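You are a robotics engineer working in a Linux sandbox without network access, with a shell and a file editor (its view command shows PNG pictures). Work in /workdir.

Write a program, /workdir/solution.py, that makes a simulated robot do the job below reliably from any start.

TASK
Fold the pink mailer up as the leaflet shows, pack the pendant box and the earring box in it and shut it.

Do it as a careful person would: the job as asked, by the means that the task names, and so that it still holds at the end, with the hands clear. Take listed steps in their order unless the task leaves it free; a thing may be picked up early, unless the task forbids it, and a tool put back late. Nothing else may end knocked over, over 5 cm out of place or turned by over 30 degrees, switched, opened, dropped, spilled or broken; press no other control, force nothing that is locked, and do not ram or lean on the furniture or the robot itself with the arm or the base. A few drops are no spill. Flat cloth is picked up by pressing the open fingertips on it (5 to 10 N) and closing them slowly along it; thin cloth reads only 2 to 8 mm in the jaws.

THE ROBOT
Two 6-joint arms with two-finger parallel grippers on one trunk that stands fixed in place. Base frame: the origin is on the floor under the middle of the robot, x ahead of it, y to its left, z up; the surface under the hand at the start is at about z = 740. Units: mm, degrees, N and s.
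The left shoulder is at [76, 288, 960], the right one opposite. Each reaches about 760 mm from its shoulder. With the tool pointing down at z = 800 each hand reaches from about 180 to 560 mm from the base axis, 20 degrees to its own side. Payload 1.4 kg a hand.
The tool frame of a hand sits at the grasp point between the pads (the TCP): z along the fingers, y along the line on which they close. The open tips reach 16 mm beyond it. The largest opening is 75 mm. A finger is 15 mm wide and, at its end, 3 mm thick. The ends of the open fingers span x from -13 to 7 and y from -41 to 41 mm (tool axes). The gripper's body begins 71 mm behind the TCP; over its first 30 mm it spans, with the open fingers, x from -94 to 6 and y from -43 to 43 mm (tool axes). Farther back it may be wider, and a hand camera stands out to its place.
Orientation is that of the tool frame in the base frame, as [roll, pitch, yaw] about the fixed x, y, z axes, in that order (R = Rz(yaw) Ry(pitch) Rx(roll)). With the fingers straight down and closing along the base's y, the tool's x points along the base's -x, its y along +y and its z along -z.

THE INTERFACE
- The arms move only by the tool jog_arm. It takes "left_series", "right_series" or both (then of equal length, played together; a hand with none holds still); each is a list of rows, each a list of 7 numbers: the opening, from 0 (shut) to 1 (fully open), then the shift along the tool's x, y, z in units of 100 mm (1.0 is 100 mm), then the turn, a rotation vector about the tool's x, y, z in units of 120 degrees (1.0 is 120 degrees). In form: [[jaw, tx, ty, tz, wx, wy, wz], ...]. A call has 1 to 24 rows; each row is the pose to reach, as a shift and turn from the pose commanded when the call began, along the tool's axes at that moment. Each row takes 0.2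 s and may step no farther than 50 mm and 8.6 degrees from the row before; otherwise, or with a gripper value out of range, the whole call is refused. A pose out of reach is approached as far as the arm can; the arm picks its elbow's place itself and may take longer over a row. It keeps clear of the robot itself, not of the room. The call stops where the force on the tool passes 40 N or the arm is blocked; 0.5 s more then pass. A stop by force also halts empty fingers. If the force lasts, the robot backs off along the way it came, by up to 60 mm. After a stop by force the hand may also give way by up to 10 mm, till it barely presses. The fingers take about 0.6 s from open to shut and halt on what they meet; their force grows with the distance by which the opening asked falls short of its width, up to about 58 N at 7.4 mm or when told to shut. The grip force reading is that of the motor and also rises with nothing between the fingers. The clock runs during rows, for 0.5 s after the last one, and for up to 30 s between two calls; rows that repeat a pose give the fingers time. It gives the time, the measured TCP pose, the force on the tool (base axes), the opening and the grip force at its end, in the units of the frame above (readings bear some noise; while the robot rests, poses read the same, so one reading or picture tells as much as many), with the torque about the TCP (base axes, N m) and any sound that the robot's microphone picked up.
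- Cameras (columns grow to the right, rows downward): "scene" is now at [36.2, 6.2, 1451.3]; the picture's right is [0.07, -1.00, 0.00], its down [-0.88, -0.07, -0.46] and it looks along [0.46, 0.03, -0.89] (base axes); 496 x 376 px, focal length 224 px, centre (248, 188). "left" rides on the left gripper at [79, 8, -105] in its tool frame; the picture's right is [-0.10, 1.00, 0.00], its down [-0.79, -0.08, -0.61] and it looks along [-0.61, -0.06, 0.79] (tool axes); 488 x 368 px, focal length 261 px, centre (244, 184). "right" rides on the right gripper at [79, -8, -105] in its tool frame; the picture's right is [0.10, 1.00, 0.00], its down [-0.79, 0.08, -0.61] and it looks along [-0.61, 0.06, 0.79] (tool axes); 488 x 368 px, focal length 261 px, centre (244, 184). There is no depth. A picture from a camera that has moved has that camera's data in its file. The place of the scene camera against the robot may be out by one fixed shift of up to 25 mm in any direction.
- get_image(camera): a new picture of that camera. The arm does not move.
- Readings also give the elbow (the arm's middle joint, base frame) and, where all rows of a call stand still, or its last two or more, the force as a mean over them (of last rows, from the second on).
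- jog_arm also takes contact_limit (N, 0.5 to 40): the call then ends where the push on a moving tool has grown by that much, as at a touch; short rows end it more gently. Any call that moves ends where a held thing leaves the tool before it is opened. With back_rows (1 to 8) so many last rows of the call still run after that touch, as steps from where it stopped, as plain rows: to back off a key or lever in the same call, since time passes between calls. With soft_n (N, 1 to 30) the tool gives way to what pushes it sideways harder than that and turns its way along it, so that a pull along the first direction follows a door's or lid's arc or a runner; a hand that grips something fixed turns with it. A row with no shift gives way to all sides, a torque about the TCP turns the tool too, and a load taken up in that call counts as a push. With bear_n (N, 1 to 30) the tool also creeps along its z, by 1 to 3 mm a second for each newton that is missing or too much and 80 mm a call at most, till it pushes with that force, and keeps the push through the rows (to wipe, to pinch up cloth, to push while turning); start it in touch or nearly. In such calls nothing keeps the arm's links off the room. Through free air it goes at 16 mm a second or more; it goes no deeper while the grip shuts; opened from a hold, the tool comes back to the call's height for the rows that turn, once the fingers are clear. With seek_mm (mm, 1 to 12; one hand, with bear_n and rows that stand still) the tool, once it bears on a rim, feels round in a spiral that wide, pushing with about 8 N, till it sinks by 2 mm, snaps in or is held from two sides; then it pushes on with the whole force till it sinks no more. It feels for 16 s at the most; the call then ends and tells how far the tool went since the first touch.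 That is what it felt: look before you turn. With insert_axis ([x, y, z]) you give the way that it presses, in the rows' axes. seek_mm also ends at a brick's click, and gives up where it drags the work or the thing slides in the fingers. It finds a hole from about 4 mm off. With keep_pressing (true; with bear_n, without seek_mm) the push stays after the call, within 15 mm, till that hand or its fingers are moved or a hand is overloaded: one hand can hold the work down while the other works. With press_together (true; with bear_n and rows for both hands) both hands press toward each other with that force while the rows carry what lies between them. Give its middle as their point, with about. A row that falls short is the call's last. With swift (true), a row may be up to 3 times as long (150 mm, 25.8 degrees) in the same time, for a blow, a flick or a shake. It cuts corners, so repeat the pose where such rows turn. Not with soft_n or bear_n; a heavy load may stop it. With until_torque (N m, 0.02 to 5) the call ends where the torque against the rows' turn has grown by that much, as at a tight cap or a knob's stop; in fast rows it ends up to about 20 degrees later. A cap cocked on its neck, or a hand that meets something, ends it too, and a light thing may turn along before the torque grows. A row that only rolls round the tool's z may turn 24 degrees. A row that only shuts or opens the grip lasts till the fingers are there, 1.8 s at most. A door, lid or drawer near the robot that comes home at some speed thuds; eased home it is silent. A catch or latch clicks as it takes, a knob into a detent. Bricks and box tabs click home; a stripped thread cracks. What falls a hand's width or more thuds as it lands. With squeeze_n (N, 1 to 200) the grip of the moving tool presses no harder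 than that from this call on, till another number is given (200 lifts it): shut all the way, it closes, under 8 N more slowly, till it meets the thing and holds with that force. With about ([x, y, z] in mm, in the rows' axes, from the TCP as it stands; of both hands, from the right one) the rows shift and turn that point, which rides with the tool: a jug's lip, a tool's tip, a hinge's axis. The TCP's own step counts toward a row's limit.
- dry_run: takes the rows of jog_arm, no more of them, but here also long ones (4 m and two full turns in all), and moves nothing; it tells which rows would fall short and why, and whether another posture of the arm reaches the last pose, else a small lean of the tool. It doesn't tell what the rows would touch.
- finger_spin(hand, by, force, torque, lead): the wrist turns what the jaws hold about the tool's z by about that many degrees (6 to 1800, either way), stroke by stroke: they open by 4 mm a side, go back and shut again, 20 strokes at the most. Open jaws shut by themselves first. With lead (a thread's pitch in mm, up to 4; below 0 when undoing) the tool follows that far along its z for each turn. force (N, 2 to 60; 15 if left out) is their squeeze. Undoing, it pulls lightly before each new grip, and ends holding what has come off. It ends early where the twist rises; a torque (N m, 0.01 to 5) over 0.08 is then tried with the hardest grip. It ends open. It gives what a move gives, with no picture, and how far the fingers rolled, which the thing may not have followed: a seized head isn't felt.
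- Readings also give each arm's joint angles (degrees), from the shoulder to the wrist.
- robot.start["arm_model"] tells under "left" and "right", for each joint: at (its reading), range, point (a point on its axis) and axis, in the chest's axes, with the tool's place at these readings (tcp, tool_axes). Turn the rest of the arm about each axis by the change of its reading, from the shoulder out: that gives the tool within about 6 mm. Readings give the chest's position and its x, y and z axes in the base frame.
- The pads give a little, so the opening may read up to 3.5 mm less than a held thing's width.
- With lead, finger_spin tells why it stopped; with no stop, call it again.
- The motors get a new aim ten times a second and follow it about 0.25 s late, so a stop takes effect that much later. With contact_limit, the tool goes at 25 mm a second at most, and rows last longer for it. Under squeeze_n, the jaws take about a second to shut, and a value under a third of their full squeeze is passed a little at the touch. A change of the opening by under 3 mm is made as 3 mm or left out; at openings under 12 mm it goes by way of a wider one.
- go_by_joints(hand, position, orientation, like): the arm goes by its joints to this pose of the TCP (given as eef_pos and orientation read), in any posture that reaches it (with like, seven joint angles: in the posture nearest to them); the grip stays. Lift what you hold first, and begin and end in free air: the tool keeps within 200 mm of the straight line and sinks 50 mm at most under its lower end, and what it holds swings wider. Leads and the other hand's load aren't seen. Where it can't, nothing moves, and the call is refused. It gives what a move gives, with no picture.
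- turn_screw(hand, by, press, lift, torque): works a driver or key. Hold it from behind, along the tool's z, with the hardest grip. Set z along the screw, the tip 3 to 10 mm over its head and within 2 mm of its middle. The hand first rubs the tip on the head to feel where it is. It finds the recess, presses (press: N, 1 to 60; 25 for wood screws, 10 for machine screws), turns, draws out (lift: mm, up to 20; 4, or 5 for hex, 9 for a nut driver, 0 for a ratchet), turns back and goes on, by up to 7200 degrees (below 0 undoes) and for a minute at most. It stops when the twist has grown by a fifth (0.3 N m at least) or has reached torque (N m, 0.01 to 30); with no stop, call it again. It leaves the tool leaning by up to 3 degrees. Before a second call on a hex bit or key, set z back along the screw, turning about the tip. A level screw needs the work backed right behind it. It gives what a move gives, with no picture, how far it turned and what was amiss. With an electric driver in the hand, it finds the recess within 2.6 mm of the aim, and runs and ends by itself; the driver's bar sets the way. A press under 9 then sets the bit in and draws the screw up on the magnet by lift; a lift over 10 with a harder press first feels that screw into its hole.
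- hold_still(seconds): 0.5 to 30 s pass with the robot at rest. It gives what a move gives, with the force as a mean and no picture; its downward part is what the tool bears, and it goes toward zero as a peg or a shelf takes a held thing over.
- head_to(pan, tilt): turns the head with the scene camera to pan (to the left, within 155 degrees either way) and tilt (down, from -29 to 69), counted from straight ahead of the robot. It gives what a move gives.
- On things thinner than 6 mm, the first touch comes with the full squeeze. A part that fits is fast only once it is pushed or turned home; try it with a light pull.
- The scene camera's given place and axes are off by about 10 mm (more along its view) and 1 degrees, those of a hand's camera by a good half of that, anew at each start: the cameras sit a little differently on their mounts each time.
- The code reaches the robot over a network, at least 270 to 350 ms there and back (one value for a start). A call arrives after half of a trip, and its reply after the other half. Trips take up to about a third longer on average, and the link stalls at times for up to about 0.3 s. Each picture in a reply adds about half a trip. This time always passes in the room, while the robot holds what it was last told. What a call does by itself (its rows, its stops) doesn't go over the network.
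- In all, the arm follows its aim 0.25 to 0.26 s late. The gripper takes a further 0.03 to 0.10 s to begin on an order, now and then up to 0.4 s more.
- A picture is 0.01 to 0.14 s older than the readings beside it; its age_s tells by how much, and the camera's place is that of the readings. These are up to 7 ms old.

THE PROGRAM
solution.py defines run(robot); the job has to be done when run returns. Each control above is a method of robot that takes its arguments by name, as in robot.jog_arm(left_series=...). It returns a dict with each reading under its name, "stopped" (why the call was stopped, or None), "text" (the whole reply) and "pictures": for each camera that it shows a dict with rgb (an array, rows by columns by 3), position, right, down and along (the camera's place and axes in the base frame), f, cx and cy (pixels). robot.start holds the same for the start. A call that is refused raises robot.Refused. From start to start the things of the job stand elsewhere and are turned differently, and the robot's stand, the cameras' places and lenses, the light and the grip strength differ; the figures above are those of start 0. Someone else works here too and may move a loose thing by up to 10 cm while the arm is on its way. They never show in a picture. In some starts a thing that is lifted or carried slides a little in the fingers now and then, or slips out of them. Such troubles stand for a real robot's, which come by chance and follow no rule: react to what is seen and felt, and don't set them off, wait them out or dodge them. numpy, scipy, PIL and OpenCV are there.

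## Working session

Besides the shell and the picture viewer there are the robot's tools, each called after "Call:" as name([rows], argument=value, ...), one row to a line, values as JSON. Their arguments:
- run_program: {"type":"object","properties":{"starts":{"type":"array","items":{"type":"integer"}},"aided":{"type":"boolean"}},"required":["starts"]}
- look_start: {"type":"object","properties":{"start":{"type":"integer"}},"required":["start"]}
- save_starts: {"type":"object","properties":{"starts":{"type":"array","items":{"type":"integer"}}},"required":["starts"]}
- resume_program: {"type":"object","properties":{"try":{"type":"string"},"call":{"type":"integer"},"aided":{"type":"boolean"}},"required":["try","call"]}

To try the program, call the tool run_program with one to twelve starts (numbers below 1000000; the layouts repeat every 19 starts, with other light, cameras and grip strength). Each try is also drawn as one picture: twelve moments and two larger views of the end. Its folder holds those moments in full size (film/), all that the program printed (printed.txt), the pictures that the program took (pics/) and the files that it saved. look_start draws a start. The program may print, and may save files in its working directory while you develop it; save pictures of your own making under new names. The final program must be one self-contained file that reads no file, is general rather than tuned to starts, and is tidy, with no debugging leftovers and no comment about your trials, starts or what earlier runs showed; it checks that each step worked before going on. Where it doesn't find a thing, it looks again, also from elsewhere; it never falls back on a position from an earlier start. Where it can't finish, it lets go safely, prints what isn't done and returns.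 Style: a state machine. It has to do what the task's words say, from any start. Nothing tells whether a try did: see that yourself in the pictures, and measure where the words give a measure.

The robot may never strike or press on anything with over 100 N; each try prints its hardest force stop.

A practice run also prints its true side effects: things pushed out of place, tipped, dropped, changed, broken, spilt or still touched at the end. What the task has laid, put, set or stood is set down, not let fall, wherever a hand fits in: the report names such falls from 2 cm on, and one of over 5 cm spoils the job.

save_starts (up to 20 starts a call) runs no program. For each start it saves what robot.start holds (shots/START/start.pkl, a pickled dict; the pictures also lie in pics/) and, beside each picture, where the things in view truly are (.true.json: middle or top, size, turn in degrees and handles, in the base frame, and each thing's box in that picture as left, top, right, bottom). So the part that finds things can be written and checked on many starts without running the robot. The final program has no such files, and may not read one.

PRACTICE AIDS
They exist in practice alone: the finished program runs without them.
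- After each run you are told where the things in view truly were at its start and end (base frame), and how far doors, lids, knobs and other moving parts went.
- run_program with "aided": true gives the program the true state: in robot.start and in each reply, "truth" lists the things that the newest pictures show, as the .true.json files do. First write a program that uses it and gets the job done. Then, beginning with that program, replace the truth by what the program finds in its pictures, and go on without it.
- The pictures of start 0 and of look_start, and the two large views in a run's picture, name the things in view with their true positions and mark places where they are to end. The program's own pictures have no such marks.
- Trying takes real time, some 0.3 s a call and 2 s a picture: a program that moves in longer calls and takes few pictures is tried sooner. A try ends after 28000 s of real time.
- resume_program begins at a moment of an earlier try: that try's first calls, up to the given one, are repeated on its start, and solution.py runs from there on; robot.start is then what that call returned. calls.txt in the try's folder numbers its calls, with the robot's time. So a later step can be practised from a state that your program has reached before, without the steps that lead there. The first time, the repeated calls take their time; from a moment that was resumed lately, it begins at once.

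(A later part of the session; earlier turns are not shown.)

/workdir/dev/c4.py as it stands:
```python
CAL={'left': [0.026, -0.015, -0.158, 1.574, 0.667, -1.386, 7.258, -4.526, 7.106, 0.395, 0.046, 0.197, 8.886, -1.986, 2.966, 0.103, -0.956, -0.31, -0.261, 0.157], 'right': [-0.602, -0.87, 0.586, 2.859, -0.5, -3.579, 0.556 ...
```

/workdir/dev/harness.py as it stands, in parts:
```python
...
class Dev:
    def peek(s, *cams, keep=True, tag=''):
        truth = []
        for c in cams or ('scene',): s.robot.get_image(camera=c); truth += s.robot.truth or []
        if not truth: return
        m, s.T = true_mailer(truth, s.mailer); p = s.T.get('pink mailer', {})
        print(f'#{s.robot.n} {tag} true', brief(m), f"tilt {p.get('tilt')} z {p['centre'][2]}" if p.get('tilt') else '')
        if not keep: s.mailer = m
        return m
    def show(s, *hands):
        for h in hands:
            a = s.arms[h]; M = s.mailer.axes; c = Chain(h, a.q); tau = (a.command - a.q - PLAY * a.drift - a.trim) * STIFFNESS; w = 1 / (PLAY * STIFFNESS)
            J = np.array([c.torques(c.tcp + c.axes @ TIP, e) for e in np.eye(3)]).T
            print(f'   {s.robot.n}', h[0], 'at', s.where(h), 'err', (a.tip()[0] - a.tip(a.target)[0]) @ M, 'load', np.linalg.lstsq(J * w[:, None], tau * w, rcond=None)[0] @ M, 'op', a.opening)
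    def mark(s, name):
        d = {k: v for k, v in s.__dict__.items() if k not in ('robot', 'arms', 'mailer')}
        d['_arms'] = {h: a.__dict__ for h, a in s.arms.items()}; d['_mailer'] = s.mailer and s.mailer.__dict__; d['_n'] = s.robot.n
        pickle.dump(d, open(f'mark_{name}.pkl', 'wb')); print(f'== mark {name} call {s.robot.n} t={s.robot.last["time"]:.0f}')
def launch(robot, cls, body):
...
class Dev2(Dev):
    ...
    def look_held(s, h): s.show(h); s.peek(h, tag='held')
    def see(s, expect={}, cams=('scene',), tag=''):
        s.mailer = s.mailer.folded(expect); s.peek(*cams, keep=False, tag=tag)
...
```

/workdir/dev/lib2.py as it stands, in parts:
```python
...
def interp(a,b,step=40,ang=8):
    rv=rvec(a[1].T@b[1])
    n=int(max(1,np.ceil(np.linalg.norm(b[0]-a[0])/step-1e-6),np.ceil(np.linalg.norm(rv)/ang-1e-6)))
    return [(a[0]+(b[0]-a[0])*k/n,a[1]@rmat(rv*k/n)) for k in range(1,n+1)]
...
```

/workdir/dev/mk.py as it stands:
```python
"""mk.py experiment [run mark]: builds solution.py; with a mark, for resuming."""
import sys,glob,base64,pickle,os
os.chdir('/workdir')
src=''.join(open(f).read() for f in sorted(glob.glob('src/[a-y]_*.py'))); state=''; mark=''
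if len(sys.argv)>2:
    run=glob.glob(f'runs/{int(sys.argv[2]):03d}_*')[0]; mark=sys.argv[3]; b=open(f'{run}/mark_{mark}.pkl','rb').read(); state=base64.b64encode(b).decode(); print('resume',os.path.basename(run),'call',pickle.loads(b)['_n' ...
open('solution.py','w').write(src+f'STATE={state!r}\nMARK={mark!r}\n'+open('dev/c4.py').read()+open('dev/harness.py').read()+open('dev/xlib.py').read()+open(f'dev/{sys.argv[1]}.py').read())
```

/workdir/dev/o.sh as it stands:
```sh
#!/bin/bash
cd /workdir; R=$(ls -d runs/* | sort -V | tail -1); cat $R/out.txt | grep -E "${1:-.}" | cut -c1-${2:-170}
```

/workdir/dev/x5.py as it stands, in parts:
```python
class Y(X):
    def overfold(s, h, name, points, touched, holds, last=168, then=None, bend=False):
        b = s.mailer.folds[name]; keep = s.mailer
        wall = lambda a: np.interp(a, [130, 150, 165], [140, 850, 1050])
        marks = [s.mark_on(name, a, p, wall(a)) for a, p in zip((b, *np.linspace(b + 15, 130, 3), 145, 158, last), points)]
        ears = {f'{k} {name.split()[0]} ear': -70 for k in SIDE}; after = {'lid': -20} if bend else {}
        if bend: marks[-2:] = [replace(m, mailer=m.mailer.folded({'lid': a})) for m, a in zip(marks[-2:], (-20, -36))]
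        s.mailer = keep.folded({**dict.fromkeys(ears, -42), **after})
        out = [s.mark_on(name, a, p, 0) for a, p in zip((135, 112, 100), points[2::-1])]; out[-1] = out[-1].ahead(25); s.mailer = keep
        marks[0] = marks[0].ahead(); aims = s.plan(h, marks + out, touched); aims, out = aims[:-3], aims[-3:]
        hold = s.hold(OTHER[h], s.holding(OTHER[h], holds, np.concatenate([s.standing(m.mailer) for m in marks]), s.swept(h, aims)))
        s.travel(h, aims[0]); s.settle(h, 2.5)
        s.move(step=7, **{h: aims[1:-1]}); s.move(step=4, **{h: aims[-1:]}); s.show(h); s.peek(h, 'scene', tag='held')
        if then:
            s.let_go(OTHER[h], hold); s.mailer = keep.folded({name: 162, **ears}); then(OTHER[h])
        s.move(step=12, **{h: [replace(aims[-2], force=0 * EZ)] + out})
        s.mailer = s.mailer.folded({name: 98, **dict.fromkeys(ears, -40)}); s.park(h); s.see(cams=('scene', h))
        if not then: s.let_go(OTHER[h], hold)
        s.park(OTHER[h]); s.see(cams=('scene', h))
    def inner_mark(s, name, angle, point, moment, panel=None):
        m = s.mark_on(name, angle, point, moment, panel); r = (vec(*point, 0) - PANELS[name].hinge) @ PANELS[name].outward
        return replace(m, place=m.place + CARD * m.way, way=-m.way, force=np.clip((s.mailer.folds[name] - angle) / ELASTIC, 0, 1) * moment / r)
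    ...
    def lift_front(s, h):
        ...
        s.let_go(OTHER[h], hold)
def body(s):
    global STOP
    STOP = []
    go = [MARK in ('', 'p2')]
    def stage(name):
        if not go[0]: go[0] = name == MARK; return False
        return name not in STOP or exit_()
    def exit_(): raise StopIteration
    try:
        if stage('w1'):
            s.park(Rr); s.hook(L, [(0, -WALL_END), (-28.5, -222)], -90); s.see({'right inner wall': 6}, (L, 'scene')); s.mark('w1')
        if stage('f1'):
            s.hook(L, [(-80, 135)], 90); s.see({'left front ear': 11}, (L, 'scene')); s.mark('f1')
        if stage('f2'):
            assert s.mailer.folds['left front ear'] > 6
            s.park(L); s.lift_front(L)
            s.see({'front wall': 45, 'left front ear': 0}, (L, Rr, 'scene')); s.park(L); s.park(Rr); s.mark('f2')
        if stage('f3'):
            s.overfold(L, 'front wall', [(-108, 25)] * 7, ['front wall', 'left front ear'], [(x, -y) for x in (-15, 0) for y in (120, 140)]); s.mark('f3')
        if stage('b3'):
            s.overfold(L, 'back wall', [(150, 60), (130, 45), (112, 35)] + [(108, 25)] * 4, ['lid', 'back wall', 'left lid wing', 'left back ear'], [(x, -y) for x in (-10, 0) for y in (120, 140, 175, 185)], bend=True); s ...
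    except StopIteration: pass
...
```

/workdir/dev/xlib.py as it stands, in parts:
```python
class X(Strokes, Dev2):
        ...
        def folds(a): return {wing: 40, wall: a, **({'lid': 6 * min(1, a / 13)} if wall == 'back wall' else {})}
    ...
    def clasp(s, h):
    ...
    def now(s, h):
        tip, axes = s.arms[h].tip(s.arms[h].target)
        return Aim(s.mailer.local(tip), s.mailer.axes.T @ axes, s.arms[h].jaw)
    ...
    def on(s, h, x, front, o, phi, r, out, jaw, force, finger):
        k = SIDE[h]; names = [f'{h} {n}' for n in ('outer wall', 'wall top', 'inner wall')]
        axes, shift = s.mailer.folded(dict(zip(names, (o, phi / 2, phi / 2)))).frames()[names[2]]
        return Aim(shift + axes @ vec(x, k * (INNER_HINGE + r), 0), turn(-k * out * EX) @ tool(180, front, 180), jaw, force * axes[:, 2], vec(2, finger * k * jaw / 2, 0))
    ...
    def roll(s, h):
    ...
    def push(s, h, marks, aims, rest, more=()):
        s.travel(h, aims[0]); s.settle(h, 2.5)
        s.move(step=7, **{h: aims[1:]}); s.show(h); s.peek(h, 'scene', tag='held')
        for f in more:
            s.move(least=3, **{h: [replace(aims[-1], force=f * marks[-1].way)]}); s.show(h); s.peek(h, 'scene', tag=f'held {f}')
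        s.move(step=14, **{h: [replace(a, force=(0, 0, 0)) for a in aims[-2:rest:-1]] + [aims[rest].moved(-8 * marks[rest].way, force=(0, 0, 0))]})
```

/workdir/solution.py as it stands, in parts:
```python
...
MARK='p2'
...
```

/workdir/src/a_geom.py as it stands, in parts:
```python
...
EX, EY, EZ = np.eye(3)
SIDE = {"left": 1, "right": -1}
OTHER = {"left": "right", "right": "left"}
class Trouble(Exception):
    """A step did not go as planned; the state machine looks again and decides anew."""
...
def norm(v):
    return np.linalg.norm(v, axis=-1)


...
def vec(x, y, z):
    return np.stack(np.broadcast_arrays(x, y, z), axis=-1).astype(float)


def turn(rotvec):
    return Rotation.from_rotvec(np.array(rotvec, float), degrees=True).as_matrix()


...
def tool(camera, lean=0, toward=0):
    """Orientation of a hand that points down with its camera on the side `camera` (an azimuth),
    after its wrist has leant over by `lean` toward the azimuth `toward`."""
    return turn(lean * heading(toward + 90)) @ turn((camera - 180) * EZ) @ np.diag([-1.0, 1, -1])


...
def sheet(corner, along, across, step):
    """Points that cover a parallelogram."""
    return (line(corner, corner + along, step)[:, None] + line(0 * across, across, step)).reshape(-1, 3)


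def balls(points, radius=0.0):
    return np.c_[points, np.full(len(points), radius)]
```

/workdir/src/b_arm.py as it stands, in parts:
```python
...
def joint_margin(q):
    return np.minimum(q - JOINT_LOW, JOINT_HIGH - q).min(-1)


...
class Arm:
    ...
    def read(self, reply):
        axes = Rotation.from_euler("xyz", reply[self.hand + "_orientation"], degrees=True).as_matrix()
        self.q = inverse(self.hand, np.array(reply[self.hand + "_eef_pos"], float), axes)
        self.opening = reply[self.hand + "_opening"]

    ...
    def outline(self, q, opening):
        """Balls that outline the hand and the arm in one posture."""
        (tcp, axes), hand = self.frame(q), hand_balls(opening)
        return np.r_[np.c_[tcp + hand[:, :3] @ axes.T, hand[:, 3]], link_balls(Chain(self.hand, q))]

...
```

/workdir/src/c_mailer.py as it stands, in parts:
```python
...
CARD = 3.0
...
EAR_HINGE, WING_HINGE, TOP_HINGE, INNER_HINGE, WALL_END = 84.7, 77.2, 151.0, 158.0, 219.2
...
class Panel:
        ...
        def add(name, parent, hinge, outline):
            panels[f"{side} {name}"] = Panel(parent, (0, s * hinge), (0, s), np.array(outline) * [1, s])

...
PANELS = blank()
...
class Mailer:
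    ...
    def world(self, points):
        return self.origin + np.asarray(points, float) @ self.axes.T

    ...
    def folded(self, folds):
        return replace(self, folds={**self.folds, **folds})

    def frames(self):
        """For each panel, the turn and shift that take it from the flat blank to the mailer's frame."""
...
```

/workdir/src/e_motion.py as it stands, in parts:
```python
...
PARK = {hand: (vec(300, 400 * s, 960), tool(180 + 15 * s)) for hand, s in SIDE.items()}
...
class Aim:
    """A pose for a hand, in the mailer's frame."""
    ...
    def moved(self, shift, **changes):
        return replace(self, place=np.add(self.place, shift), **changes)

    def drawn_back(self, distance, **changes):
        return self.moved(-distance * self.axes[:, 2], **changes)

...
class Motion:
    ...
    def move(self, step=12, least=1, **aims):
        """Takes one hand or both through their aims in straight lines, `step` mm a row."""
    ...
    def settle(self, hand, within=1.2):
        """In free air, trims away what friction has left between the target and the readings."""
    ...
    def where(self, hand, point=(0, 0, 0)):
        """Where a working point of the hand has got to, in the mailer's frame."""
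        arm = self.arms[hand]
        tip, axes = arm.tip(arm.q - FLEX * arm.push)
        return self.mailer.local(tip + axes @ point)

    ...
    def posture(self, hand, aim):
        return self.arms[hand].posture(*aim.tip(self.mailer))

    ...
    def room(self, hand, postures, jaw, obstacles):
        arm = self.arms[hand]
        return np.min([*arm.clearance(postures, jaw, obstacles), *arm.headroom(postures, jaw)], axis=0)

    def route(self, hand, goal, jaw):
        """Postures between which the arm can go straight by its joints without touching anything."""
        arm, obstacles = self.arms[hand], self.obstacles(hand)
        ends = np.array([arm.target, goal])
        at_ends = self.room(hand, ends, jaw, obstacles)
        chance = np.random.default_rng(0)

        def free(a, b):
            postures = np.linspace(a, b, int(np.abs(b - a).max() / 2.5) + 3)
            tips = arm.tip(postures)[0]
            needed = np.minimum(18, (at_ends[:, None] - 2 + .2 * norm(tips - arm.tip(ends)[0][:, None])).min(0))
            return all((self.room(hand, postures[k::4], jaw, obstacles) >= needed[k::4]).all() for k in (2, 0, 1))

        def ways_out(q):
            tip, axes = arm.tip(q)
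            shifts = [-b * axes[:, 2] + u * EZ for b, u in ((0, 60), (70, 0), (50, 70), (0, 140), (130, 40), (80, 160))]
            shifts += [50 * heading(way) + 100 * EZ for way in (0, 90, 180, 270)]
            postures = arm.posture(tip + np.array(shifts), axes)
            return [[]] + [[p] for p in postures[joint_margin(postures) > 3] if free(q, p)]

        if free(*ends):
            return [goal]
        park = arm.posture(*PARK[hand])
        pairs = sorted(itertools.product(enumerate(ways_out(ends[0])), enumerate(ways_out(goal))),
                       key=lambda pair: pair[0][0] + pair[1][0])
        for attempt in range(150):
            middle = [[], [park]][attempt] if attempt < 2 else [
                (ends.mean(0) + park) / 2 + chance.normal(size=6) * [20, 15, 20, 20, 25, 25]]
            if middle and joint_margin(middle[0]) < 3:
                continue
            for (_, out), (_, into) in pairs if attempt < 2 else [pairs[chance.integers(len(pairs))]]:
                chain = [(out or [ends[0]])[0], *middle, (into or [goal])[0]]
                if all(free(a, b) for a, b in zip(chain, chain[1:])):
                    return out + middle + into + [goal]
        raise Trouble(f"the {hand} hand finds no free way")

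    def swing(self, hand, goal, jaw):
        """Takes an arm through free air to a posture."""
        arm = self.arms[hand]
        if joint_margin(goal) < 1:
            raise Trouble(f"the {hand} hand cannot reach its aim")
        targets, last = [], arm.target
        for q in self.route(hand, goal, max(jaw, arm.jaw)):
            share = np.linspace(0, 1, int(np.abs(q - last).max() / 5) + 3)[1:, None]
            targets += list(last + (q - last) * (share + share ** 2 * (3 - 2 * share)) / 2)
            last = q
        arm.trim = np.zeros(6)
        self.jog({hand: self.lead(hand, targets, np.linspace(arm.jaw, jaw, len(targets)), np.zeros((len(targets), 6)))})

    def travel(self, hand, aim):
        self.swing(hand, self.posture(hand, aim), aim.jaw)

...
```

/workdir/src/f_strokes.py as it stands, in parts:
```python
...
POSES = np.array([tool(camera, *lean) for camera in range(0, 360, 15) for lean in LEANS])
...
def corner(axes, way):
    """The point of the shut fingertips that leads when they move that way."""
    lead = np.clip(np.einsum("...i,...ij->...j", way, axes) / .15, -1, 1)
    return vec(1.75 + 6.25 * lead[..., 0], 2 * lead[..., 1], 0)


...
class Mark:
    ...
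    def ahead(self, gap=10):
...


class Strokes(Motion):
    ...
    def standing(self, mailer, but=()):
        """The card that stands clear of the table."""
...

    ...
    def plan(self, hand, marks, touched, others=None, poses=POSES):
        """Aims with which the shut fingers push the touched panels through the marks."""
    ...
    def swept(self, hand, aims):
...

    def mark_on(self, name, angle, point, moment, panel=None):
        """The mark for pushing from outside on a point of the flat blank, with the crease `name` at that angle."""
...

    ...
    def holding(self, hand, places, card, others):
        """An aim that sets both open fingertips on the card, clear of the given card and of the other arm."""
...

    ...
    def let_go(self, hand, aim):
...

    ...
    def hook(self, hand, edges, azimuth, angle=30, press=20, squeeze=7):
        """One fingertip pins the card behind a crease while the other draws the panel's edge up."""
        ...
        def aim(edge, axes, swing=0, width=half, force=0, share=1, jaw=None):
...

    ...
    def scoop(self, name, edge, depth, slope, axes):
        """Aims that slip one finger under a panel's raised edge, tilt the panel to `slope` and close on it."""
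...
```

View /workdir/v/a.png

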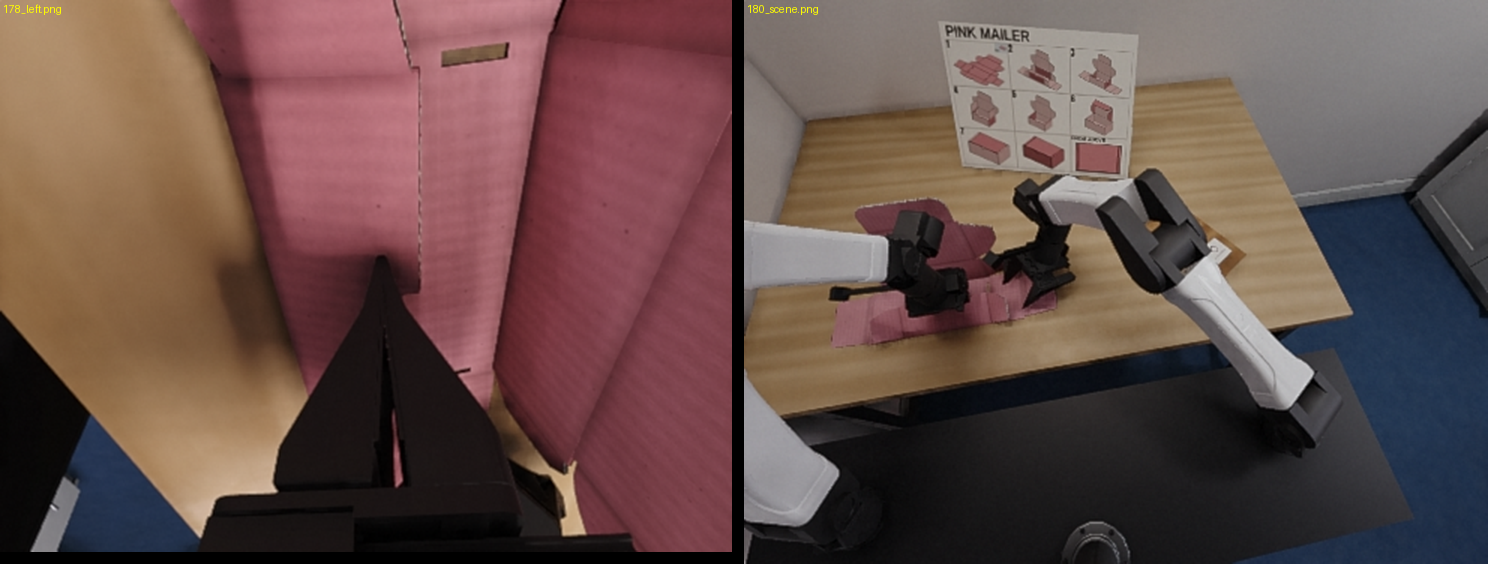

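```bash
cd /workdir; dev/o.sh "^p" 200 | tail -2; python3 - <<'E'
t=open('dev/harness.py').read()
t=t.replace("'op', a.opening)","'op', a.opening, 'ft', np.array(s.robot.last[h + '_ft_force']).round())")
open('dev/harness.py','w').write(t)
t=open('src/e_motion.py').read()
a=t.index("    def route("); b=t.index("    def swing(")
t=t[:a]+'''    def route(self, hand, goal, jaw):
        """Postures between which the arm can go straight by its joints without touching anything."""
        arm, obstacles = self.arms[hand], self.obstacles(hand)
        ends = np.array([arm.target, goal])
        at_ends, tips = self.room(hand, ends, jaw, obstacles), arm.tip(ends)[0]
        chance = np.random.default_rng(0)

        def spare(postures):
            needed = np.minimum(18, (at_ends[:, None] - 2 + .15 * norm(arm.tip(postures)[0] - tips[:, None])).min(0))
            return np.minimum(self.room(hand, postures, jaw, obstacles) - needed, joint_margin(postures) - 1)

        def free(a, b):
            postures = np.linspace(a, b, int(np.abs(b - a).max() / 2) + 4)
            return all((spare(postures[k::4]) >= 0).all() for k in (2, 0, 1))

        def ways_out(q):
            tip, axes = arm.tip(q)
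            shifts = [-b * axes[:, 2] + u * EZ for b, u in ((70, 0), (0, 60), (50, 70), (0, 140), (130, 40))]
            return [[q]] + [[q, p] for p in arm.posture(tip + np.array(shifts), axes) if free(q, p)]

        def grown(tree):
            way = tree[chance.integers(len(tree))]
            tip, axes = arm.tip(way[-1])
            postures = arm.posture(tip + chance.normal(size=(12, 3)) * 45 + 20 * EZ,
                                   turn(chance.normal(size=(12, 3)) * 10) @ axes)
            best = postures[spare(postures).argmax()]
            return [way + [best]] if free(way[-1], best) else []

        outs, ins, park = ways_out(ends[0]), ways_out(goal), arm.posture(*PARK[hand])
        tried = set()
        for _ in range(250):
            for (i, out), (k, into) in itertools.product(enumerate(outs), enumerate(ins)):
                if (i, k) not in tried and (max(i, k) < 6 or i == len(outs) - 1 and k < 4 or k == len(ins) - 1 and i < 4):
                    tried.add((i, k))
                    if free(out[-1], into[-1]):
                        return out[1:] + into[::-1]
            homeward = [next((way for way in tree[:-4:-1] + tree[:6] if free(way[-1], park)), None) for tree in (outs, ins)]
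            if all(homeward):
                return homeward[0][1:] + [park] + homeward[1][::-1]
            outs, ins = (tree + ([] if way else grown(tree)) for tree, way in zip((outs, ins), homeward))
        raise Trouble(f"the {hand} hand finds no free way")

'''+t[b:]
open('src/e_motion.py','w').write(t)
t=open('dev/x5.py').read()
t=t.replace("s.peek(h, 'scene', tag='held')\n        if then:","""s.peek(h, 'scene', tag='held')
        if not bend:
            s.move(step=8, **{h: [replace(aims[-4], force=2 * marks[-4].way)]}); s.peek(h, tag='back')
            s.move(step=5, **{h: aims[-3:]}); s.show(h); s.peek(h, tag='held')
            s.move(least=3, **{h: [aims[-1].moved(8 * EX)]}); s.show(h); s.peek(h, tag='held')
            s.move(least=3, **{h: [aims[-1].moved(-12 * EX)]}); s.show(h); s.peek(h, tag='held')
        if then:""")
t=t.replace("[(-108, 25)] * 7","[(-110, 28)] * 7")
open('dev/x5.py','w').write(t)
E
python3 dev/mk.py x5 46 f2; time python3 dev/fake.py; cat /tmp/out.txt | cut -c1-220 | grep -v " at \[" 
```

```text
plan l cost 1.3 c90 l12 t180 c90 l12 t200 c90 l12 t220 | jm 25@0 table 69@6 body 26@0 card 34@6 arm 201@1 back [7 4 0 0 0 0 0 0 0 0]
plan r cost 15.9 c120 l30 t300 | jm 19@0 table 25@0 body 80@0 card 15@0 arm 269@0 [ 0. -140. 3.]
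resume 046_start4 call 134
fake end 27 calls 87 s
plan l cost 0.7 c90 l12 t180 c90 l12 t200 c90 l12 t220 | jm 25@0 table 69@6 body 28@0 card 33@6 arm 204@2 back [6 3 0 0 0 0 0 0 0 0]
plan r cost 15.0 c120 l30 t300 | jm 19@0 table 25@0 body 80@0 card 15@0 arm 269@0 [ 0. -140. 3.]
== mark f3 call 159 t=45
plan l cost 19.4 c195 l46 t100 c150 l24 t60 c150 l24 t40 c150 l24 t20 c180 l24 t60 c195 l24 t80 | jm 11@9 table 47@6 body 99@6 card -30@3 arm 442@0 back [6 0 0 0 0 0 0 0 1 10]
plan r cost 16.4 c270 l30 t270 | jm 65@0 table 50@0 body 115@0 card 10@0 arm 132@0 [ 0. -185. 3.]
== mark b3 call 177 t=87
real	0m18.704s
user	0m14.388s
sys	0m4.474s
```

Call:
resume_program(try="046_start4", call=134, aided=true)

```text
start 4: the program ran to its end; ended at 410 s after 44 calls; force stops 0; side effects: none; picture: runs/047_start4/film.png
truly, at the start (base frame, mm): pink mailer middle [424.0, -25.0, 741.0], turned -105.0 degrees; pendant box middle [517.0, -282.0, 757.0], turned -56.0 degrees; pink mailer inside top [428.0, -26.0, 743.0], turned -105.0 degrees; earring box middle [430.0, -341.0, 757.0], turned -56.0 degrees; pink mailer left inner wall middle [472.0, 158.0, 741.0], turned to 0.0 degrees (shut 90.0, open 0.0); pink mailer left front ear middle [370.0, 101.0, 741.0], turned to -0.0 degrees (shut 90.0, open 0.0); pink mailer left wall top middle [463.0, 125.0, 741.0], turned to 0.0 degrees (shut 90.0, open 0.0); pink mailer left outer wall middle [454.0, 91.0, 741.0], turned to -0.0 degrees (shut 90.0, open 0.0); order board middle [476.0, -310.0, 744.0], turned -56.0 degrees; pink mailer right inner wall middle [376.0, -208.0, 741.0], turned to 0.0 degrees (shut 90.0, open 0.0); pink mailer right wall top middle [384.0, -175.0, 741.0], turned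 to 0.0 degrees (shut 90.0, open 0.0); pink mailer front wall middle [341.0, -3.0, 741.0], turned to 0.0 degrees (shut 90.0, open 0.0)
truly, at the end (base frame, mm): pink mailer middle [408.0, 238.0, 742.0], turned -89.0 degrees; pendant box middle [517.0, -282.0, 757.0], turned -56.0 degrees; pink mailer inside top [412.0, 238.0, 743.0], turned -89.0 degrees; earring box middle [430.0, -341.0, 757.0], turned -56.0 degrees; pink mailer left lid wing middle [453.0, 338.0, 857.0], turned to 15.0 degrees (shut 90.0, open 0.0); pink mailer left front ear middle [332.0, 340.0, 769.0], turned to -41.6 degrees (shut 90.0, open 0.0); pink mailer tuck flap middle [463.0, 239.0, 937.0], turned to 0.2 degrees (shut 90.0, open 0.0); pink mailer lid middle [460.0, 239.0, 857.0], turned to -4.8 degrees (shut 90.0, open 0.0); pink mailer left wall top middle [405.0, 393.0, 742.0], turned to 0.1 degrees (shut 90.0, open 0.0); pink mailer left inner wall middle [404.0, 427.0, 742.0], turned to 0.0 degrees (shut 90.0, open 0.0); pink mailer left outer wall middle [406.0, 358.0, 742.0], turned to 0.1 degrees (shut 90.0, open 0.0); pink mailer front wall middle [349.0, 237.0, 772.0], turned to 81.0 degrees (shut 90.0, open 0.0); pink mailer left back ear middle [472.0, 344.0, 772.0], turned to -33.9 degrees (shut 90.0, open 0.0); order board middle [476.0, -310.0, 744.0], turned -56.0 degrees; pink mailer back wall middle [460.0, 239.0, 773.0], turned to 92.8 degrees (shut 90.0, open 0.0); pink mailer right lid wing middle [462.0, 139.0, 857.0], turned to 0.1 degrees (shut 90.0, open 0.0)
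truly, parts that move: pink mailer left inner wall turns from 90 (shut) to 0 (open) degrees: 0 at the start, 0 to 0 on the way, 0 at the end; pink mailer left front ear turns from 90 (shut) to 0 (open) degrees: -0 at the start, -78.7 to 38.8 on the way, -41.6 at the end; pink mailer left wall top turns from 90 (shut) to 0 (open) degrees: 0 at the start, 0 to 0.1 on the way, 0.1 at the end; pink mailer left outer wall turns from 90 (shut) to 0 (open) degrees: -0 at the start, -0.2 to 0.2 on the way, 0.1 at the end; pink mailer right inner wall turns from 90 (shut) to 0 (open) degrees: 0 at the start, -0.2 to 26.3 on the way, 6.5 at the end; pink mailer right wall top turns from 90 (shut) to 0 (open) degrees: 0 at the start, -3.7 to 4.3 on the way, -1.4 at the end; pink mailer front wall turns from 90 (shut) to 0 (open) degrees: 0 at the start, 0 to 163.1 on the way, 81 at the end; pink mailer right outer wall turns from 90 (shut) to 0 (open) degrees: 0 at the start, -0.4 to 2.7 on the way, -0.1 at the end
```

```bash
cd /workdir; dev/o.sh "^[^p]" 200
```

```text
141 l at [-8.5 25.8 24.4] err [-11.1 -1.6 6.9] load [ 8.7 1.6 -31.2] op 0.0 ft [-8. -1. 32.]
#143 held true 407.7 238.3 1.1 fw=153 bw=81 lfe=-38 lbe=-18 lw=20 rfe=-38 rbe=-18 riw=4
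#145 back true 407.8 238.3 1.1 fw=132 bw=81 lfe=-23 lbe=-18 lw=20 rfe=-23 rbe=-18 riw=4
146 l at [-4. 25.1 24.3] err [-6.6 -2.3 6.8] load [ 7.9 1.2 -28.4] op 0.0 ft [-8. -2. 28.]
#147 held true 407.7 238.3 1.1 fw=156 bw=81 lfe=-49 lbe=-18 lw=20 rfe=-49 rbe=-18 riw=4
148 l at [0.1 24.9 19.1] err [-10.6 -2.6 1.5] load [ 6.9 1.1 -26.6] op 0.0 ft [-8. -1. 24.]
#149 held true 407.8 238.4 1.1 fw=163 bw=81 lfe=-78 lbe=-18 lw=20 rfe=-78 rbe=-18 riw=4
150 l at [-1.2 22.7 19.3] err [8.4 -4.8 1.9] load [ 4.5 0.2 -21.1] op 0.0 ft [-2. 1. 20.]
#151 held true 407.9 238.3 1.1 fw=163 bw=81 lfe=-79 lbe=-18 lw=20 rfe=-79 rbe=-18 riw=4
#156 true 407.8 238.3 1.2 fw=96 bw=81 lfe=-42 lbe=-18 lw=20 rfe=-42 rbe=-18 riw=4
#160 true 407.9 238.2 1.1 fw=96 bw=81 lfe=-42 lbe=-18 lw=20 rfe=-42 rbe=-18 riw=4
== mark f3 call 160 t=355
168 l at [5.6 26.8 26.2] err [8.3 3. 5. ] load [-5.5 -0.7 -24. ] op 0.0 ft [2. 1. 24.]
#170 held true 407.9 238.0 1.0 fw=81 bw=160 L=-18 lfe=-42 lbe=-66 lw=11 rfe=-42 rbe=-66 rwt=-4 riw=3
#174 true 407.8 238.3 1.0 fw=81 bw=93 L=-5 lfe=-42 lbe=-40 lw=15 rfe=-42 rbe=-34 rwt=-3 riw=4
#178 true 407.7 238.2 1.0 fw=81 bw=93 L=-5 lfe=-42 lbe=-34 lw=15 rfe=-42 rbe=-34 rwt=-3 riw=4
== mark b3 call 178 t=409
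```

```bash
cd /workdir; python3 - <<'E'
t=open('dev/x5.py').read()
a=t.index("def body(s)")
open('dev/xlib.py','a').write(t[:a])
open('dev/x6.py','w').write('''class Z(Y):
    def ears(s, h):
        k = SIDE[h]; o = s.arms[OTHER[h]]
        for n, x in ((f'{h} back ear', 75), (f'{h} front ear', -80)):
            b = s.mailer.folds[n]
            marks = [s.mark_on(n, a, (x, k * 124), 40) for a in (b, *np.linspace(b + 15, 164, 12))]
            marks[0] = marks[0].ahead(); aims = s.plan(h, marks, [n], o.outline(o.q, 0))
            s.push(h, marks, aims, -6); s.see({n: 85}, (h, 'scene'))
    def nudge(s, h):
        k = SIDE[h]; o = s.arms[OTHER[h]]; b = min(s.mailer.folds['back wall'], 88)
        marks = [s.mark_on('back wall', b, (104, k * 68), 0).ahead(14), replace(s.mark_on('back wall', 96, (104, k * 68), 0), force=2.5)]
        aims = s.plan(h, marks, ['back wall', f'{h} back ear'], o.outline(o.q, 0))
        s.travel(h, aims[0]); s.settle(h, 2.5); s.move(step=5, **{h: aims[1:]}); s.look_held(h)
        s.move(**{h: aims[:1]}); s.see({'back wall': 92}, ('scene', h))
    def raise_wall(s, h):
        k = SIDE[h]; names = [f'{h} {n}' for n in ('outer wall', 'wall top', 'inner wall')]; options = []; g = OTHER[h]
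        for x, front in itertools.product((-15, -5), (20, 26, 32, 38)):
            aims = [a.moved(3 * EZ) for a in s.scoop(names[2], (x - 10, k * WALL_END), 20, 20, tool(180, 52, 90 * k))[:2]]
            aims[0] = aims[0].moved(8 * k * EY)
            aims += [s.on(h, x, front * sh, o, phi, 44, out, 26, .8, 1) for o, phi, out, sh in ((0, 18, 52, 0), (12, 22, 52, 0), (30, 24, 50, .3), (50, 24, 44, .6), (70, 24, 36, 1), (90, 26, 30, 1), (90, 55, 26, 1))]
            options.append(aims)
        o = s.arms[g]; held = s.now(g)
        aims = s.best(h, options, names + [f'{h} front ear', f'{h} back ear'], o.outline(o.q, 0))
        s.travel(h, aims[0].moved(20 * EZ)); s.move(**{h: aims[:1]}); s.settle(h, 2)
        held = held.moved((s.where(g) - held.place) * [1, 1, 0])
        s.move(least=3, **{g: [replace(held, force=0 * EZ), held.moved(22 * EZ, force=.5 * EZ)]}); s.show(g); s.peek(h, 'scene', tag='lifted')
        s.move(step=5, **{h: aims[1:3]}); s.look_held(h)
        s.move(least=3, **{g: [replace(held, force=f * EZ) for f in (0, -16)]})
        s.move(step=10, **{h: aims[3:]}); s.look_held(h)
        s.move(step=12, **{h: [replace(a, force=0 * EZ) for a in (aims[-2], aims[-3], aims[-3].drawn_back(45))]})
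def body(s):
    go = [MARK in ('', 'b3')]
    def stage(name):
        if not go[0]: go[0] = name == MARK; return False
        return True
    if stage('clasp'):
        s.clasp(L); s.see({'front wall': 90}, (L, 'scene')); s.mark('clasp')
    if stage('ears'):
        s.ears(Rr); s.mark('ears')
    if stage('nudge'):
        s.nudge(Rr); s.mark('nudge')
    if stage('raise'):
        s.raise_wall(Rr); s.see({'right outer wall': 45, 'right wall top': 10, 'right inner wall': 10}, (Rr, 'scene')); s.mark('raise')
    if stage('roll'):
        s.roll(Rr); s.mark('roll')
def run(robot): launch(robot, Z, body)
''')
E
python3 dev/mk.py x6 47 b3; time python3 dev/fake.py; cat /tmp/out.txt | cut -c1-250 | grep -v " at \[" 
```

```text
resume 047_start4 call 178
fake end 31 calls 102 s
plan l cost 55.7 c90 l40 t90 | jm 16@0 table 27@1 body 60@0 card 6@0 arm 495@0 [-48. 35. 3.]
== mark clasp call 187 t=16
plan r cost 23.0 c165 l55 t260 c150 l46 t240 c135 l55 t220 c135 l64 t220 | jm 22@11 table 17@12 body 71@12 card 4@12 arm 59@11 back [13 6 2 0 0 0 0 0 0 0 0 0 0]
plan r cost 12.3 c255 l36 t240 c270 l36 t240 c270 l46 t260 c285 l46 t280 | jm 51@11 table 28@12 body 32@0 card 15@11 arm 54@12 back [7 5 1 0 1 3 0 0 1 3 7 1 6]
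== mark ears call 204 t=57
plan r cost 11.3 c135 l55 t280 c150 l55 t280 | jm 14@0 table 13@0 body 49@0 card -3@0 arm 94@1 back [0 0]
== mark nudge call 211 t=70
plan r cost 6.9 c180 l52 t270 c176 l50 t260 c171 l43 t230 c174 l36 t222 | jm 41@0 table 27@0 body 72@8 card 20@8 arm 37@8 [-25. -234.2 5.4]
== mark raise call 224 t=90
plan r cost 57.7 c175 l36 t211 c176 l33 t204 c180 l30 t180 | jm 19@4 table 70@7 body 68@4 card 8@7 arm 23@5 [-10. -172.4 73.2]
== mark roll call 231 t=102
real	0m6.785s
user	0m5.987s
sys	0m0.976s
```

Call:
resume_program(try="047_start4", call=178, aided=true)

```text
start 4: the program ran to its end; ended at 524 s after 48 calls; force stops 1, the hardest at 40 N; side effects: mailer is still touched; mailer front is still touched; picture: runs/048_start4/film.png
truly, at the start (base frame, mm): pink mailer middle [424.0, -25.0, 741.0], turned -105.0 degrees; pendant box middle [517.0, -282.0, 757.0], turned -56.0 degrees; pink mailer inside top [428.0, -26.0, 743.0], turned -105.0 degrees; earring box middle [430.0, -341.0, 757.0], turned -56.0 degrees; pink mailer left inner wall middle [472.0, 158.0, 741.0], turned to 0.0 degrees (shut 90.0, open 0.0); pink mailer left front ear middle [370.0, 101.0, 741.0], turned to -0.0 degrees (shut 90.0, open 0.0); pink mailer left wall top middle [463.0, 125.0, 741.0], turned to 0.0 degrees (shut 90.0, open 0.0); pink mailer left outer wall middle [454.0, 91.0, 741.0], turned to -0.0 degrees (shut 90.0, open 0.0); order board middle [476.0, -310.0, 744.0], turned -56.0 degrees; pink mailer right inner wall middle [376.0, -208.0, 741.0], turned to 0.0 degrees (shut 90.0, open 0.0); pink mailer right wall top middle [384.0, -175.0, 741.0], turned to 0.0 degrees (shut 90.0, open 0.0); pink mailer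 front wall middle [341.0, -3.0, 741.0], turned to 0.0 degrees (shut 90.0, open 0.0)
truly, at the end (base frame, mm): pink mailer middle [401.0, 241.0, 742.0], turned -88.0 degrees; pendant box middle [517.0, -282.0, 757.0], turned -56.0 degrees; pink mailer inside top [405.0, 241.0, 743.0], turned -88.0 degrees; pink mailer right inner wall middle [407.0, 54.0, 755.0], turned to 7.3 degrees (shut 90.0, open 0.0); pink mailer front wall middle [347.0, 239.0, 773.0], turned to 90.4 degrees (shut 90.0, open 0.0); pink mailer right wall top middle [406.0, 86.0, 743.0], turned to 13.5 degrees (shut 90.0, open 0.0); pink mailer left front ear middle [328.0, 342.0, 772.0], turned to -41.4 degrees (shut 90.0, open 0.0); pink mailer right outer wall middle [405.0, 121.0, 742.0], turned to 0.0 degrees (shut 90.0, open 0.0); pink mailer left outer wall middle [397.0, 361.0, 742.0], turned to 0.8 degrees (shut 90.0, open 0.0); pink mailer right front ear middle [364.0, 135.0, 772.0], turned to 35.4 degrees (shut 90.0, open 0.0); pink mailer back wall middle [456.0, 243.0, 774.0], turned to 88.2 degrees (shut 90.0, open 0.0); pink mailer right back ear middle [435.0, 154.0, 773.0], turned to 82.8 degrees (shut 90.0, open 0.0); pink mailer left back ear middle [466.0, 348.0, 771.0], turned to -33.3 degrees (shut 90.0, open 0.0); pink mailer lid middle [464.0, 243.0, 857.0], turned to -5.9 degrees (shut 90.0, open 0.0); pink mailer right lid wing middle [467.0, 143.0, 857.0], turned to 0.1 degrees (shut 90.0, open 0.0); pink mailer left inner wall middle [395.0, 430.0, 742.0], turned to -0.0 degrees (shut 90.0, open 0.0)
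truly, parts that move: pink mailer left inner wall turns from 90 (shut) to 0 (open) degrees: 0 at the start, 0 to 0 on the way, -0 at the end; pink mailer left front ear turns from 90 (shut) to 0 (open) degrees: -0 at the start, -78.7 to -0 on the way, -41.4 at the end; pink mailer left wall top turns from 90 (shut) to 0 (open) degrees: 0 at the start, 0 to 0.1 on the way, 0.1 at the end; pink mailer left outer wall turns from 90 (shut) to 0 (open) degrees: -0 at the start, -0 to 0.8 on the way, 0.8 at the end; pink mailer right inner wall turns from 90 (shut) to 0 (open) degrees: 0 at the start, 0 to 13.1 on the way, 7.3 at the end; pink mailer right wall top turns from 90 (shut) to 0 (open) degrees: 0 at the start, -3.7 to 16.6 on the way, 13.5 at the end; pink mailer front wall turns from 90 (shut) to 0 (open) degrees: 0 at the start, 0 to 163.1 on the way, 90.4 at the end; pink mailer left lid wing turns from 90 (shut) to 0 (open) degrees: 20.3 at the start, 10.8 to 20.3 on the way, 14.9 at the end
FAILED ne 453, in take
    raise Trouble(f"an arm stopped: {reply['stopped'] or 'it fell short of its aim'}")
<run_path>.Trouble: an arm stopped: stopped in row 6 (right hand): the force on the tool passed its limit at 40 N (the readings are from after the stop); the commanded pose is now the measured one
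```

```bash
cd /workdir; dev/o.sh "^[^p]" 200 | sed 's/lfe=-4. lbe=-3. lw=15//'
```

```text
182 l at [-83.6 27.7 9.1] err [-3.5 -0.5 0.2] load [-0.3 0.4 -3.3] op 67.0 ft [-4. 0. 7.]
184 l at [-61.3 27.8 9. ] err [-9.2 -0.4 0.1] load [1.2 -0.7 -5.7] op 2.0 ft [-1. 1. 5.]
185 l at [-60.6 27.5 9.4] err [-9.9 1.3 -1.9] load [ 0.7 -0.8 -17.7] op 2.0 ft [-2. -0. 17.]
#187 true 397.3 238.4 2.4 fw=94 bw=90 L=-5  rfe=-42 rbe=-34 riw=4
== mark clasp call 187 t=429
191 r at [39.9 -49.6 19.9] err [2.3 -5. 0.1] load [4.8 5.9 -2.5] op 0.0 ft [-0. -0. 1.]
#193 held true 397.4 238.3 2.3 fw=94 bw=79 L=-5  rfe=-42 rbe=153 riw=7
#196 true 397.5 238.2 2.3 fw=94 bw=79 L=-5  rfe=-42 rbe=83 riw=7
200 r at [-21.6 -92.3 20.1] err [ 7.2 -39.9 -2.8] load [ 0.3 13.9 -10.2] op 0.0 ft [ 3. -10. 5.]
#202 held true 400.6 243.3 4.3 fw=93 bw=79 L=-5  rfe=69 rbe=83 riw=7
#205 true 400.7 243.3 4.3 fw=93 bw=79 L=-5  rfe=70 rbe=83 riw=7
== mark ears call 205 t=481
208 r at [62.5 -73.3 41.3] err [-2.5 -2.3 -8.5] load [-2.6 0.3 0.6] op 0.0 ft [0. -2. 1.]
#209 held true 398.4 241.3 2.4 fw=93 bw=93 L=-6  rfe=68 rbe=83 riw=7
#212 true 398.3 241.3 2.5 fw=93 bw=91 L=-6  rfe=68 rbe=83 riw=7
== mark nudge call 212 t=495
215 l at [-49.5 29.3 30.7] err [0.3 1.4 0.7] load [0.2 -0.9 -0.8] op 2.0 ft [0. 0. -2.]
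#217 lifted true 404.8 240.3 1.1 fw=79 bw=89 L=-6  rfe=36 rbe=83 riw=7 tilt 11 z 753.0
218 r at [-14.5 -196.1 24.3] err [-1.3 -3.6 -0.1] load [0.4 2.1 0.2] op 24.5 ft [-1. -2. 1.]
#219 held true 405.5 242.1 1.5 fw=79 bw=89 L=-6  rfe=36 rbe=83 riw=10 tilt 11 z 752.0
221 r at [-14.9 -38. 101.8] err [-1.9 0.4 -2.1] load [0.1 0.1 -0.3] op 24.1 ft [0. 0. 1.]
#222 held true 400.4 241.3 1.7 fw=90 bw=88 L=-6  rfe=35 rbe=83 rwt=17 riw=7
#225 true 400.4 241.2 1.7 fw=90 bw=88 L=-6  rfe=35 rbe=83 rwt=10 riw=8
== mark raise call 225 t=520
TEXT 226 stopped in row 6 (right hand): the force on the tool passed its limit at 40 N (the readings are from after the stop); the commanded pose is now the measured one None []
"solution.py", line 576, in travel self.swing(hand, self.posture(hand, aim), aim.jaw) ~~~~~~~~~~^^^^^^^^^^^^^^^^^^^^^^^^^^^^^^^^^^^^^^^^ File "solution.py", line 573, in swing self.jog({hand: self.lea
```

```bash
cd /workdir; python3 - <<'E'
t=open('dev/x6.py').read()
a=t.index("def body(s)")
new='''class Z(Y):
    def insist(s, h, aim, way, within=4, most=6):
        extra = 0
        for _ in range(3):
            miss = (aim.place - s.where(h, aim.point)) @ way
            if miss < within or extra >= most: break
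            extra = min(most, extra + .2 * miss)
            s.move(least=4, **{h: [replace(aim, force=aim.force + extra * way)]}); s.show(h)
    def stroke(s, h, marks, touched):
        o = s.arms[OTHER[h]]
        return s.plan(h, marks, touched, o.outline(o.q, o.jaw))
    def overfold(s, h, name, points, touched, holds, then=None):
        b = s.mailer.folds[name]; keep = s.mailer
        wall = lambda a: np.interp(a, [130, 150, 165], [140, 800, 950])
        marks = [s.mark_on(name, a, p, wall(a)) for a, p in zip((b, *np.linspace(b + 15, 130, 3), 145, 158, 168), points)]
        ears = {f'{k} {name.split()[0]} ear': -70 for k in SIDE}; after = {'lid': -28} if then else {}
        if then: marks[-1] = replace(marks[-1], mailer=marks[-1].mailer.folded({'lid': -50}))
        s.mailer = keep.folded({**dict.fromkeys(ears, -42), **after})
        out = [s.mark_on(name, a, p, 0) for a, p in zip((135, 112, 100), points[3:0:-1])]; out[-1] = out[-1].ahead(25); s.mailer = keep
        marks[0] = marks[0].ahead(); aims = s.plan(h, marks + out, touched); aims, out = aims[:-3], aims[-3:]
        hold = s.hold(OTHER[h], s.holding(OTHER[h], holds, np.concatenate([s.standing(m.mailer) for m in marks]), s.swept(h, aims)))
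        s.travel(h, aims[0]); s.settle(h, 2.5)
        s.move(step=7, **{h: aims[1:-2]})
        for k in range(3):
            s.move(step=5, **{h: [aims[-2], aims[-1].moved(5 * marks[-1].mailer.frames()[name][0] @ PANELS[name].outward)]}); s.show(h); s.peek(h, tag='held')
            if (aims[-1].place - s.where(h, aims[-1].point))[2] > -5 or k == 2: break
            s.move(step=8, **{h: [replace(aims[-4], force=2 * marks[-4].way)]})
        if then:
            s.move(least=2, **{h: [replace(aims[-1], force=12 * marks[-1].way)]})
            s.let_go(OTHER[h], hold); s.mailer = keep.folded({name: 160, **ears}); then(OTHER[h])
        s.move(step=12, **{h: [replace(aims[-2], force=0 * EZ)] + out})
        s.mailer = s.mailer.folded({name: 98, **dict.fromkeys(ears, -40)}); s.park(h); s.see(cams=('scene', h))
        if not then: s.let_go(OTHER[h], hold)
        s.park(OTHER[h]); s.see(cams=('scene', h))
    def lid_back(s, h):
        k = SIDE[h]; wing = f'{h} lid wing'; keep = s.mailer; w0 = keep.folds[wing]
        first = replace(s.inner_mark(wing, w0, (185, k * 122), 0).ahead(8), slack=20)
        marks = [replace(first, place=first.place + 30 * k * EY, gap=0), first, replace(s.inner_mark(wing, -25, (185, k * 105), 50), slack=15)]
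        s.mailer = keep.folded({wing: -55}); marks += [s.inner_mark('lid', a, (188, k * 73), 220) for a in (-3, -18, -34, -50)]; s.mailer = keep
        aims = s.stroke(h, marks, [wing, 'lid'])
        s.travel(h, aims[0]); s.settle(h, 2.5); s.move(step=8, **{h: aims[1:]}); s.show(h); s.insist(h, aims[-1], marks[-1].way); s.peek('scene', tag='held')
        s.move(step=12, **{h: [replace(a, force=0 * EZ) for a in aims[-2:-4:-1]] + [aims[-3].moved(80 * k * EY + 10 * EZ, force=0 * EZ)]})
        s.mailer = s.mailer.folded({'lid': -22, wing: -20}); s.park(h)
    def pin(s, h, places, others=None):
        options = [[Aim(vec(*p, CARD), axes, 0, -20 * EZ, corner(axes, -EZ))] for p in places for axes in POSES[::2] if axes[2, 2] < -.7]
        return s.hold(h, replace(s.best(h, options, others=others)[0], force=0 * EZ), 20)
    def ears(s, h):
        k = SIDE[h]
        for n, x in ((f'{h} back ear', 75), (f'{h} front ear', -80)):
            b = s.mailer.folds[n]
            marks = [s.mark_on(n, a, (x, k * 124), 45) for a in (b, *np.linspace(b + 15, 166, 12))]
            marks[0] = marks[0].ahead(); aims = s.stroke(h, marks, [n])
            s.push(h, marks, aims, -6); s.see({n: 85}, (h, 'scene'))
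    def nudge(s, h, name):
        k = SIDE[h]; b = min(s.mailer.folds[name], 88); p = (104 * PANELS[name].outward[0], k * 62)
        marks = [s.mark_on(name, b, p, 0).ahead(12), replace(s.mark_on(name, 97, p, 0), force=2.5)]
        aims = s.stroke(h, marks, [name, f'{h} {name.split()[0]} ear'])
        s.travel(h, aims[0]); s.settle(h, 2.5); s.move(step=5, **{h: aims[1:]}); s.look_held(h)
        s.move(**{h: aims[:1]}); s.see({name: 92}, ('scene', h))
def body(s):
    go = [MARK in ('', 'p2')]
    def stage(name):
        if not go[0]: go[0] = name == MARK; return False
        if name == STOP: go[0] = False; globals()['MARK'] = 'never'
        return go[0]
    if stage('w1'):
        s.park(Rr); s.hook(L, [(0, -WALL_END), (-28.5, -222)], -90); s.see({'right inner wall': 6}, (L, 'scene')); s.mark('w1')
    if stage('b3'):
        s.overfold(L, 'back wall', [(150, 60), (130, 45), (112, 35)] + [(109, 25)] * 4, ['lid', 'back wall', 'left lid wing', 'left back ear'], [(x, -y) for x in (-25, -15) for y in (110, 120)], then=s.lid_back); s.mark('b3')
    if stage('f1'):
        s.hook(L, [(-80, 135)], 90); s.see({'left front ear': 11}, (L, 'scene')); s.mark('f1')
    if stage('f2'):
        assert s.mailer.folds['left front ear'] > 5
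        s.park(L); s.lift_front(L)
        s.see({'front wall': 45, 'left front ear': 0}, (L, Rr, 'scene')); s.park(L); s.park(Rr); s.mark('f2')
    if stage('f3'):
        s.overfold(L, 'front wall', [(-110, 28)] * 7, ['front wall', 'left front ear'], [(x, -y) for x in (0, 15) for y in (110, 120)]); s.mark('f3')
    if stage('ears'):
        s.pin(L, [(x, 68) for x in (-25, -10)], balls(s.mailer.world(sheet(vec(-150, -30, 60), 300 * EX, 200 * EZ, 20)))); s.ears(Rr); s.mark('ears')
    if stage('nudge'):
        s.nudge(Rr, 'back wall'); s.nudge(Rr, 'front wall'); s.mark('nudge')
    if stage('raise'):
        s.raise_wall(Rr); s.see({'right outer wall': 45, 'right wall top': 10, 'right inner wall': 10}, (Rr, 'scene')); s.mark('raise')
    if stage('roll'):
        assert s.mailer.folds['right outer wall'] > 25
        s.roll(Rr); s.mark('roll')
STOP = 'ears'
def run(robot): launch(robot, Z, body)
'''
open('dev/x6.py','w').write(new)
E
python3 dev/mk.py x6 46 w1; time python3 dev/fake.py; cat /tmp/out.txt | cut -c1-250 | grep -v " at \[" 
```

```text
resume 046_start4 call 87
fake end 62 calls 179 s
plan l cost 28.8 c195 l46 t100 c225 l24 t60 c225 l24 t40 c210 l36 t80 c210 l55 t100 | jm 12@1 table 44@6 body 91@9 card -33@6 arm 432@9 back [6 0 0 0 0 0 0 0 5 18]
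plan r cost 59.0 c120 l30 t300 | jm 12@0 table 25@0 body 88@0 card 15@0 arm -31@0 [-25. -120. 3.]
plan r cost 2.1 c165 l55 t260 c165 l64 t260 | jm 34@4 table 32@1 body 30@1 card 20@1 arm 71@3 back [0 11 11 5 4 2 2]
== mark b3 call 119 t=79
plan l cost 0.3 c180 l2 t90 c180 l28 t270 | jm 51@0 table 47@1 body 50@1 card 23@0 arm 412@1 [-80. 61. 3.]
== mark f1 call 130 t=94
plan l cost 3.0 c180 l50 t90 c190 l49 t90 c224 l48 t94 c266 l30 t86 c291 l26 t103 | jm 25@0 table 23@3 body 32@3 card 19@4 arm 450@6 [-104. 137. 2.3]
plan r cost 9.3 c150 l30 t150 | jm 23@0 table 50@0 body 74@0 card 12@0 arm 138@0 [-20. -125. 3.]
== mark f2 call 158 t=144
plan l cost 3.2 c90 l12 t140 c90 l12 t140 c90 l12 t120 | jm 23@0 table 69@6 body 25@0 card 20@6 arm 178@1 back [11 5 0 0 0 0 0 0 0 0]
plan r cost 58.7 c120 l30 t300 | jm 14@0 table 25@0 body 78@0 card -1@0 arm 248@0 [ 0. -120. 3.]
== mark f3 call 173 t=179
real	0m21.356s
user	0m17.183s
sys	0m4.343s
```

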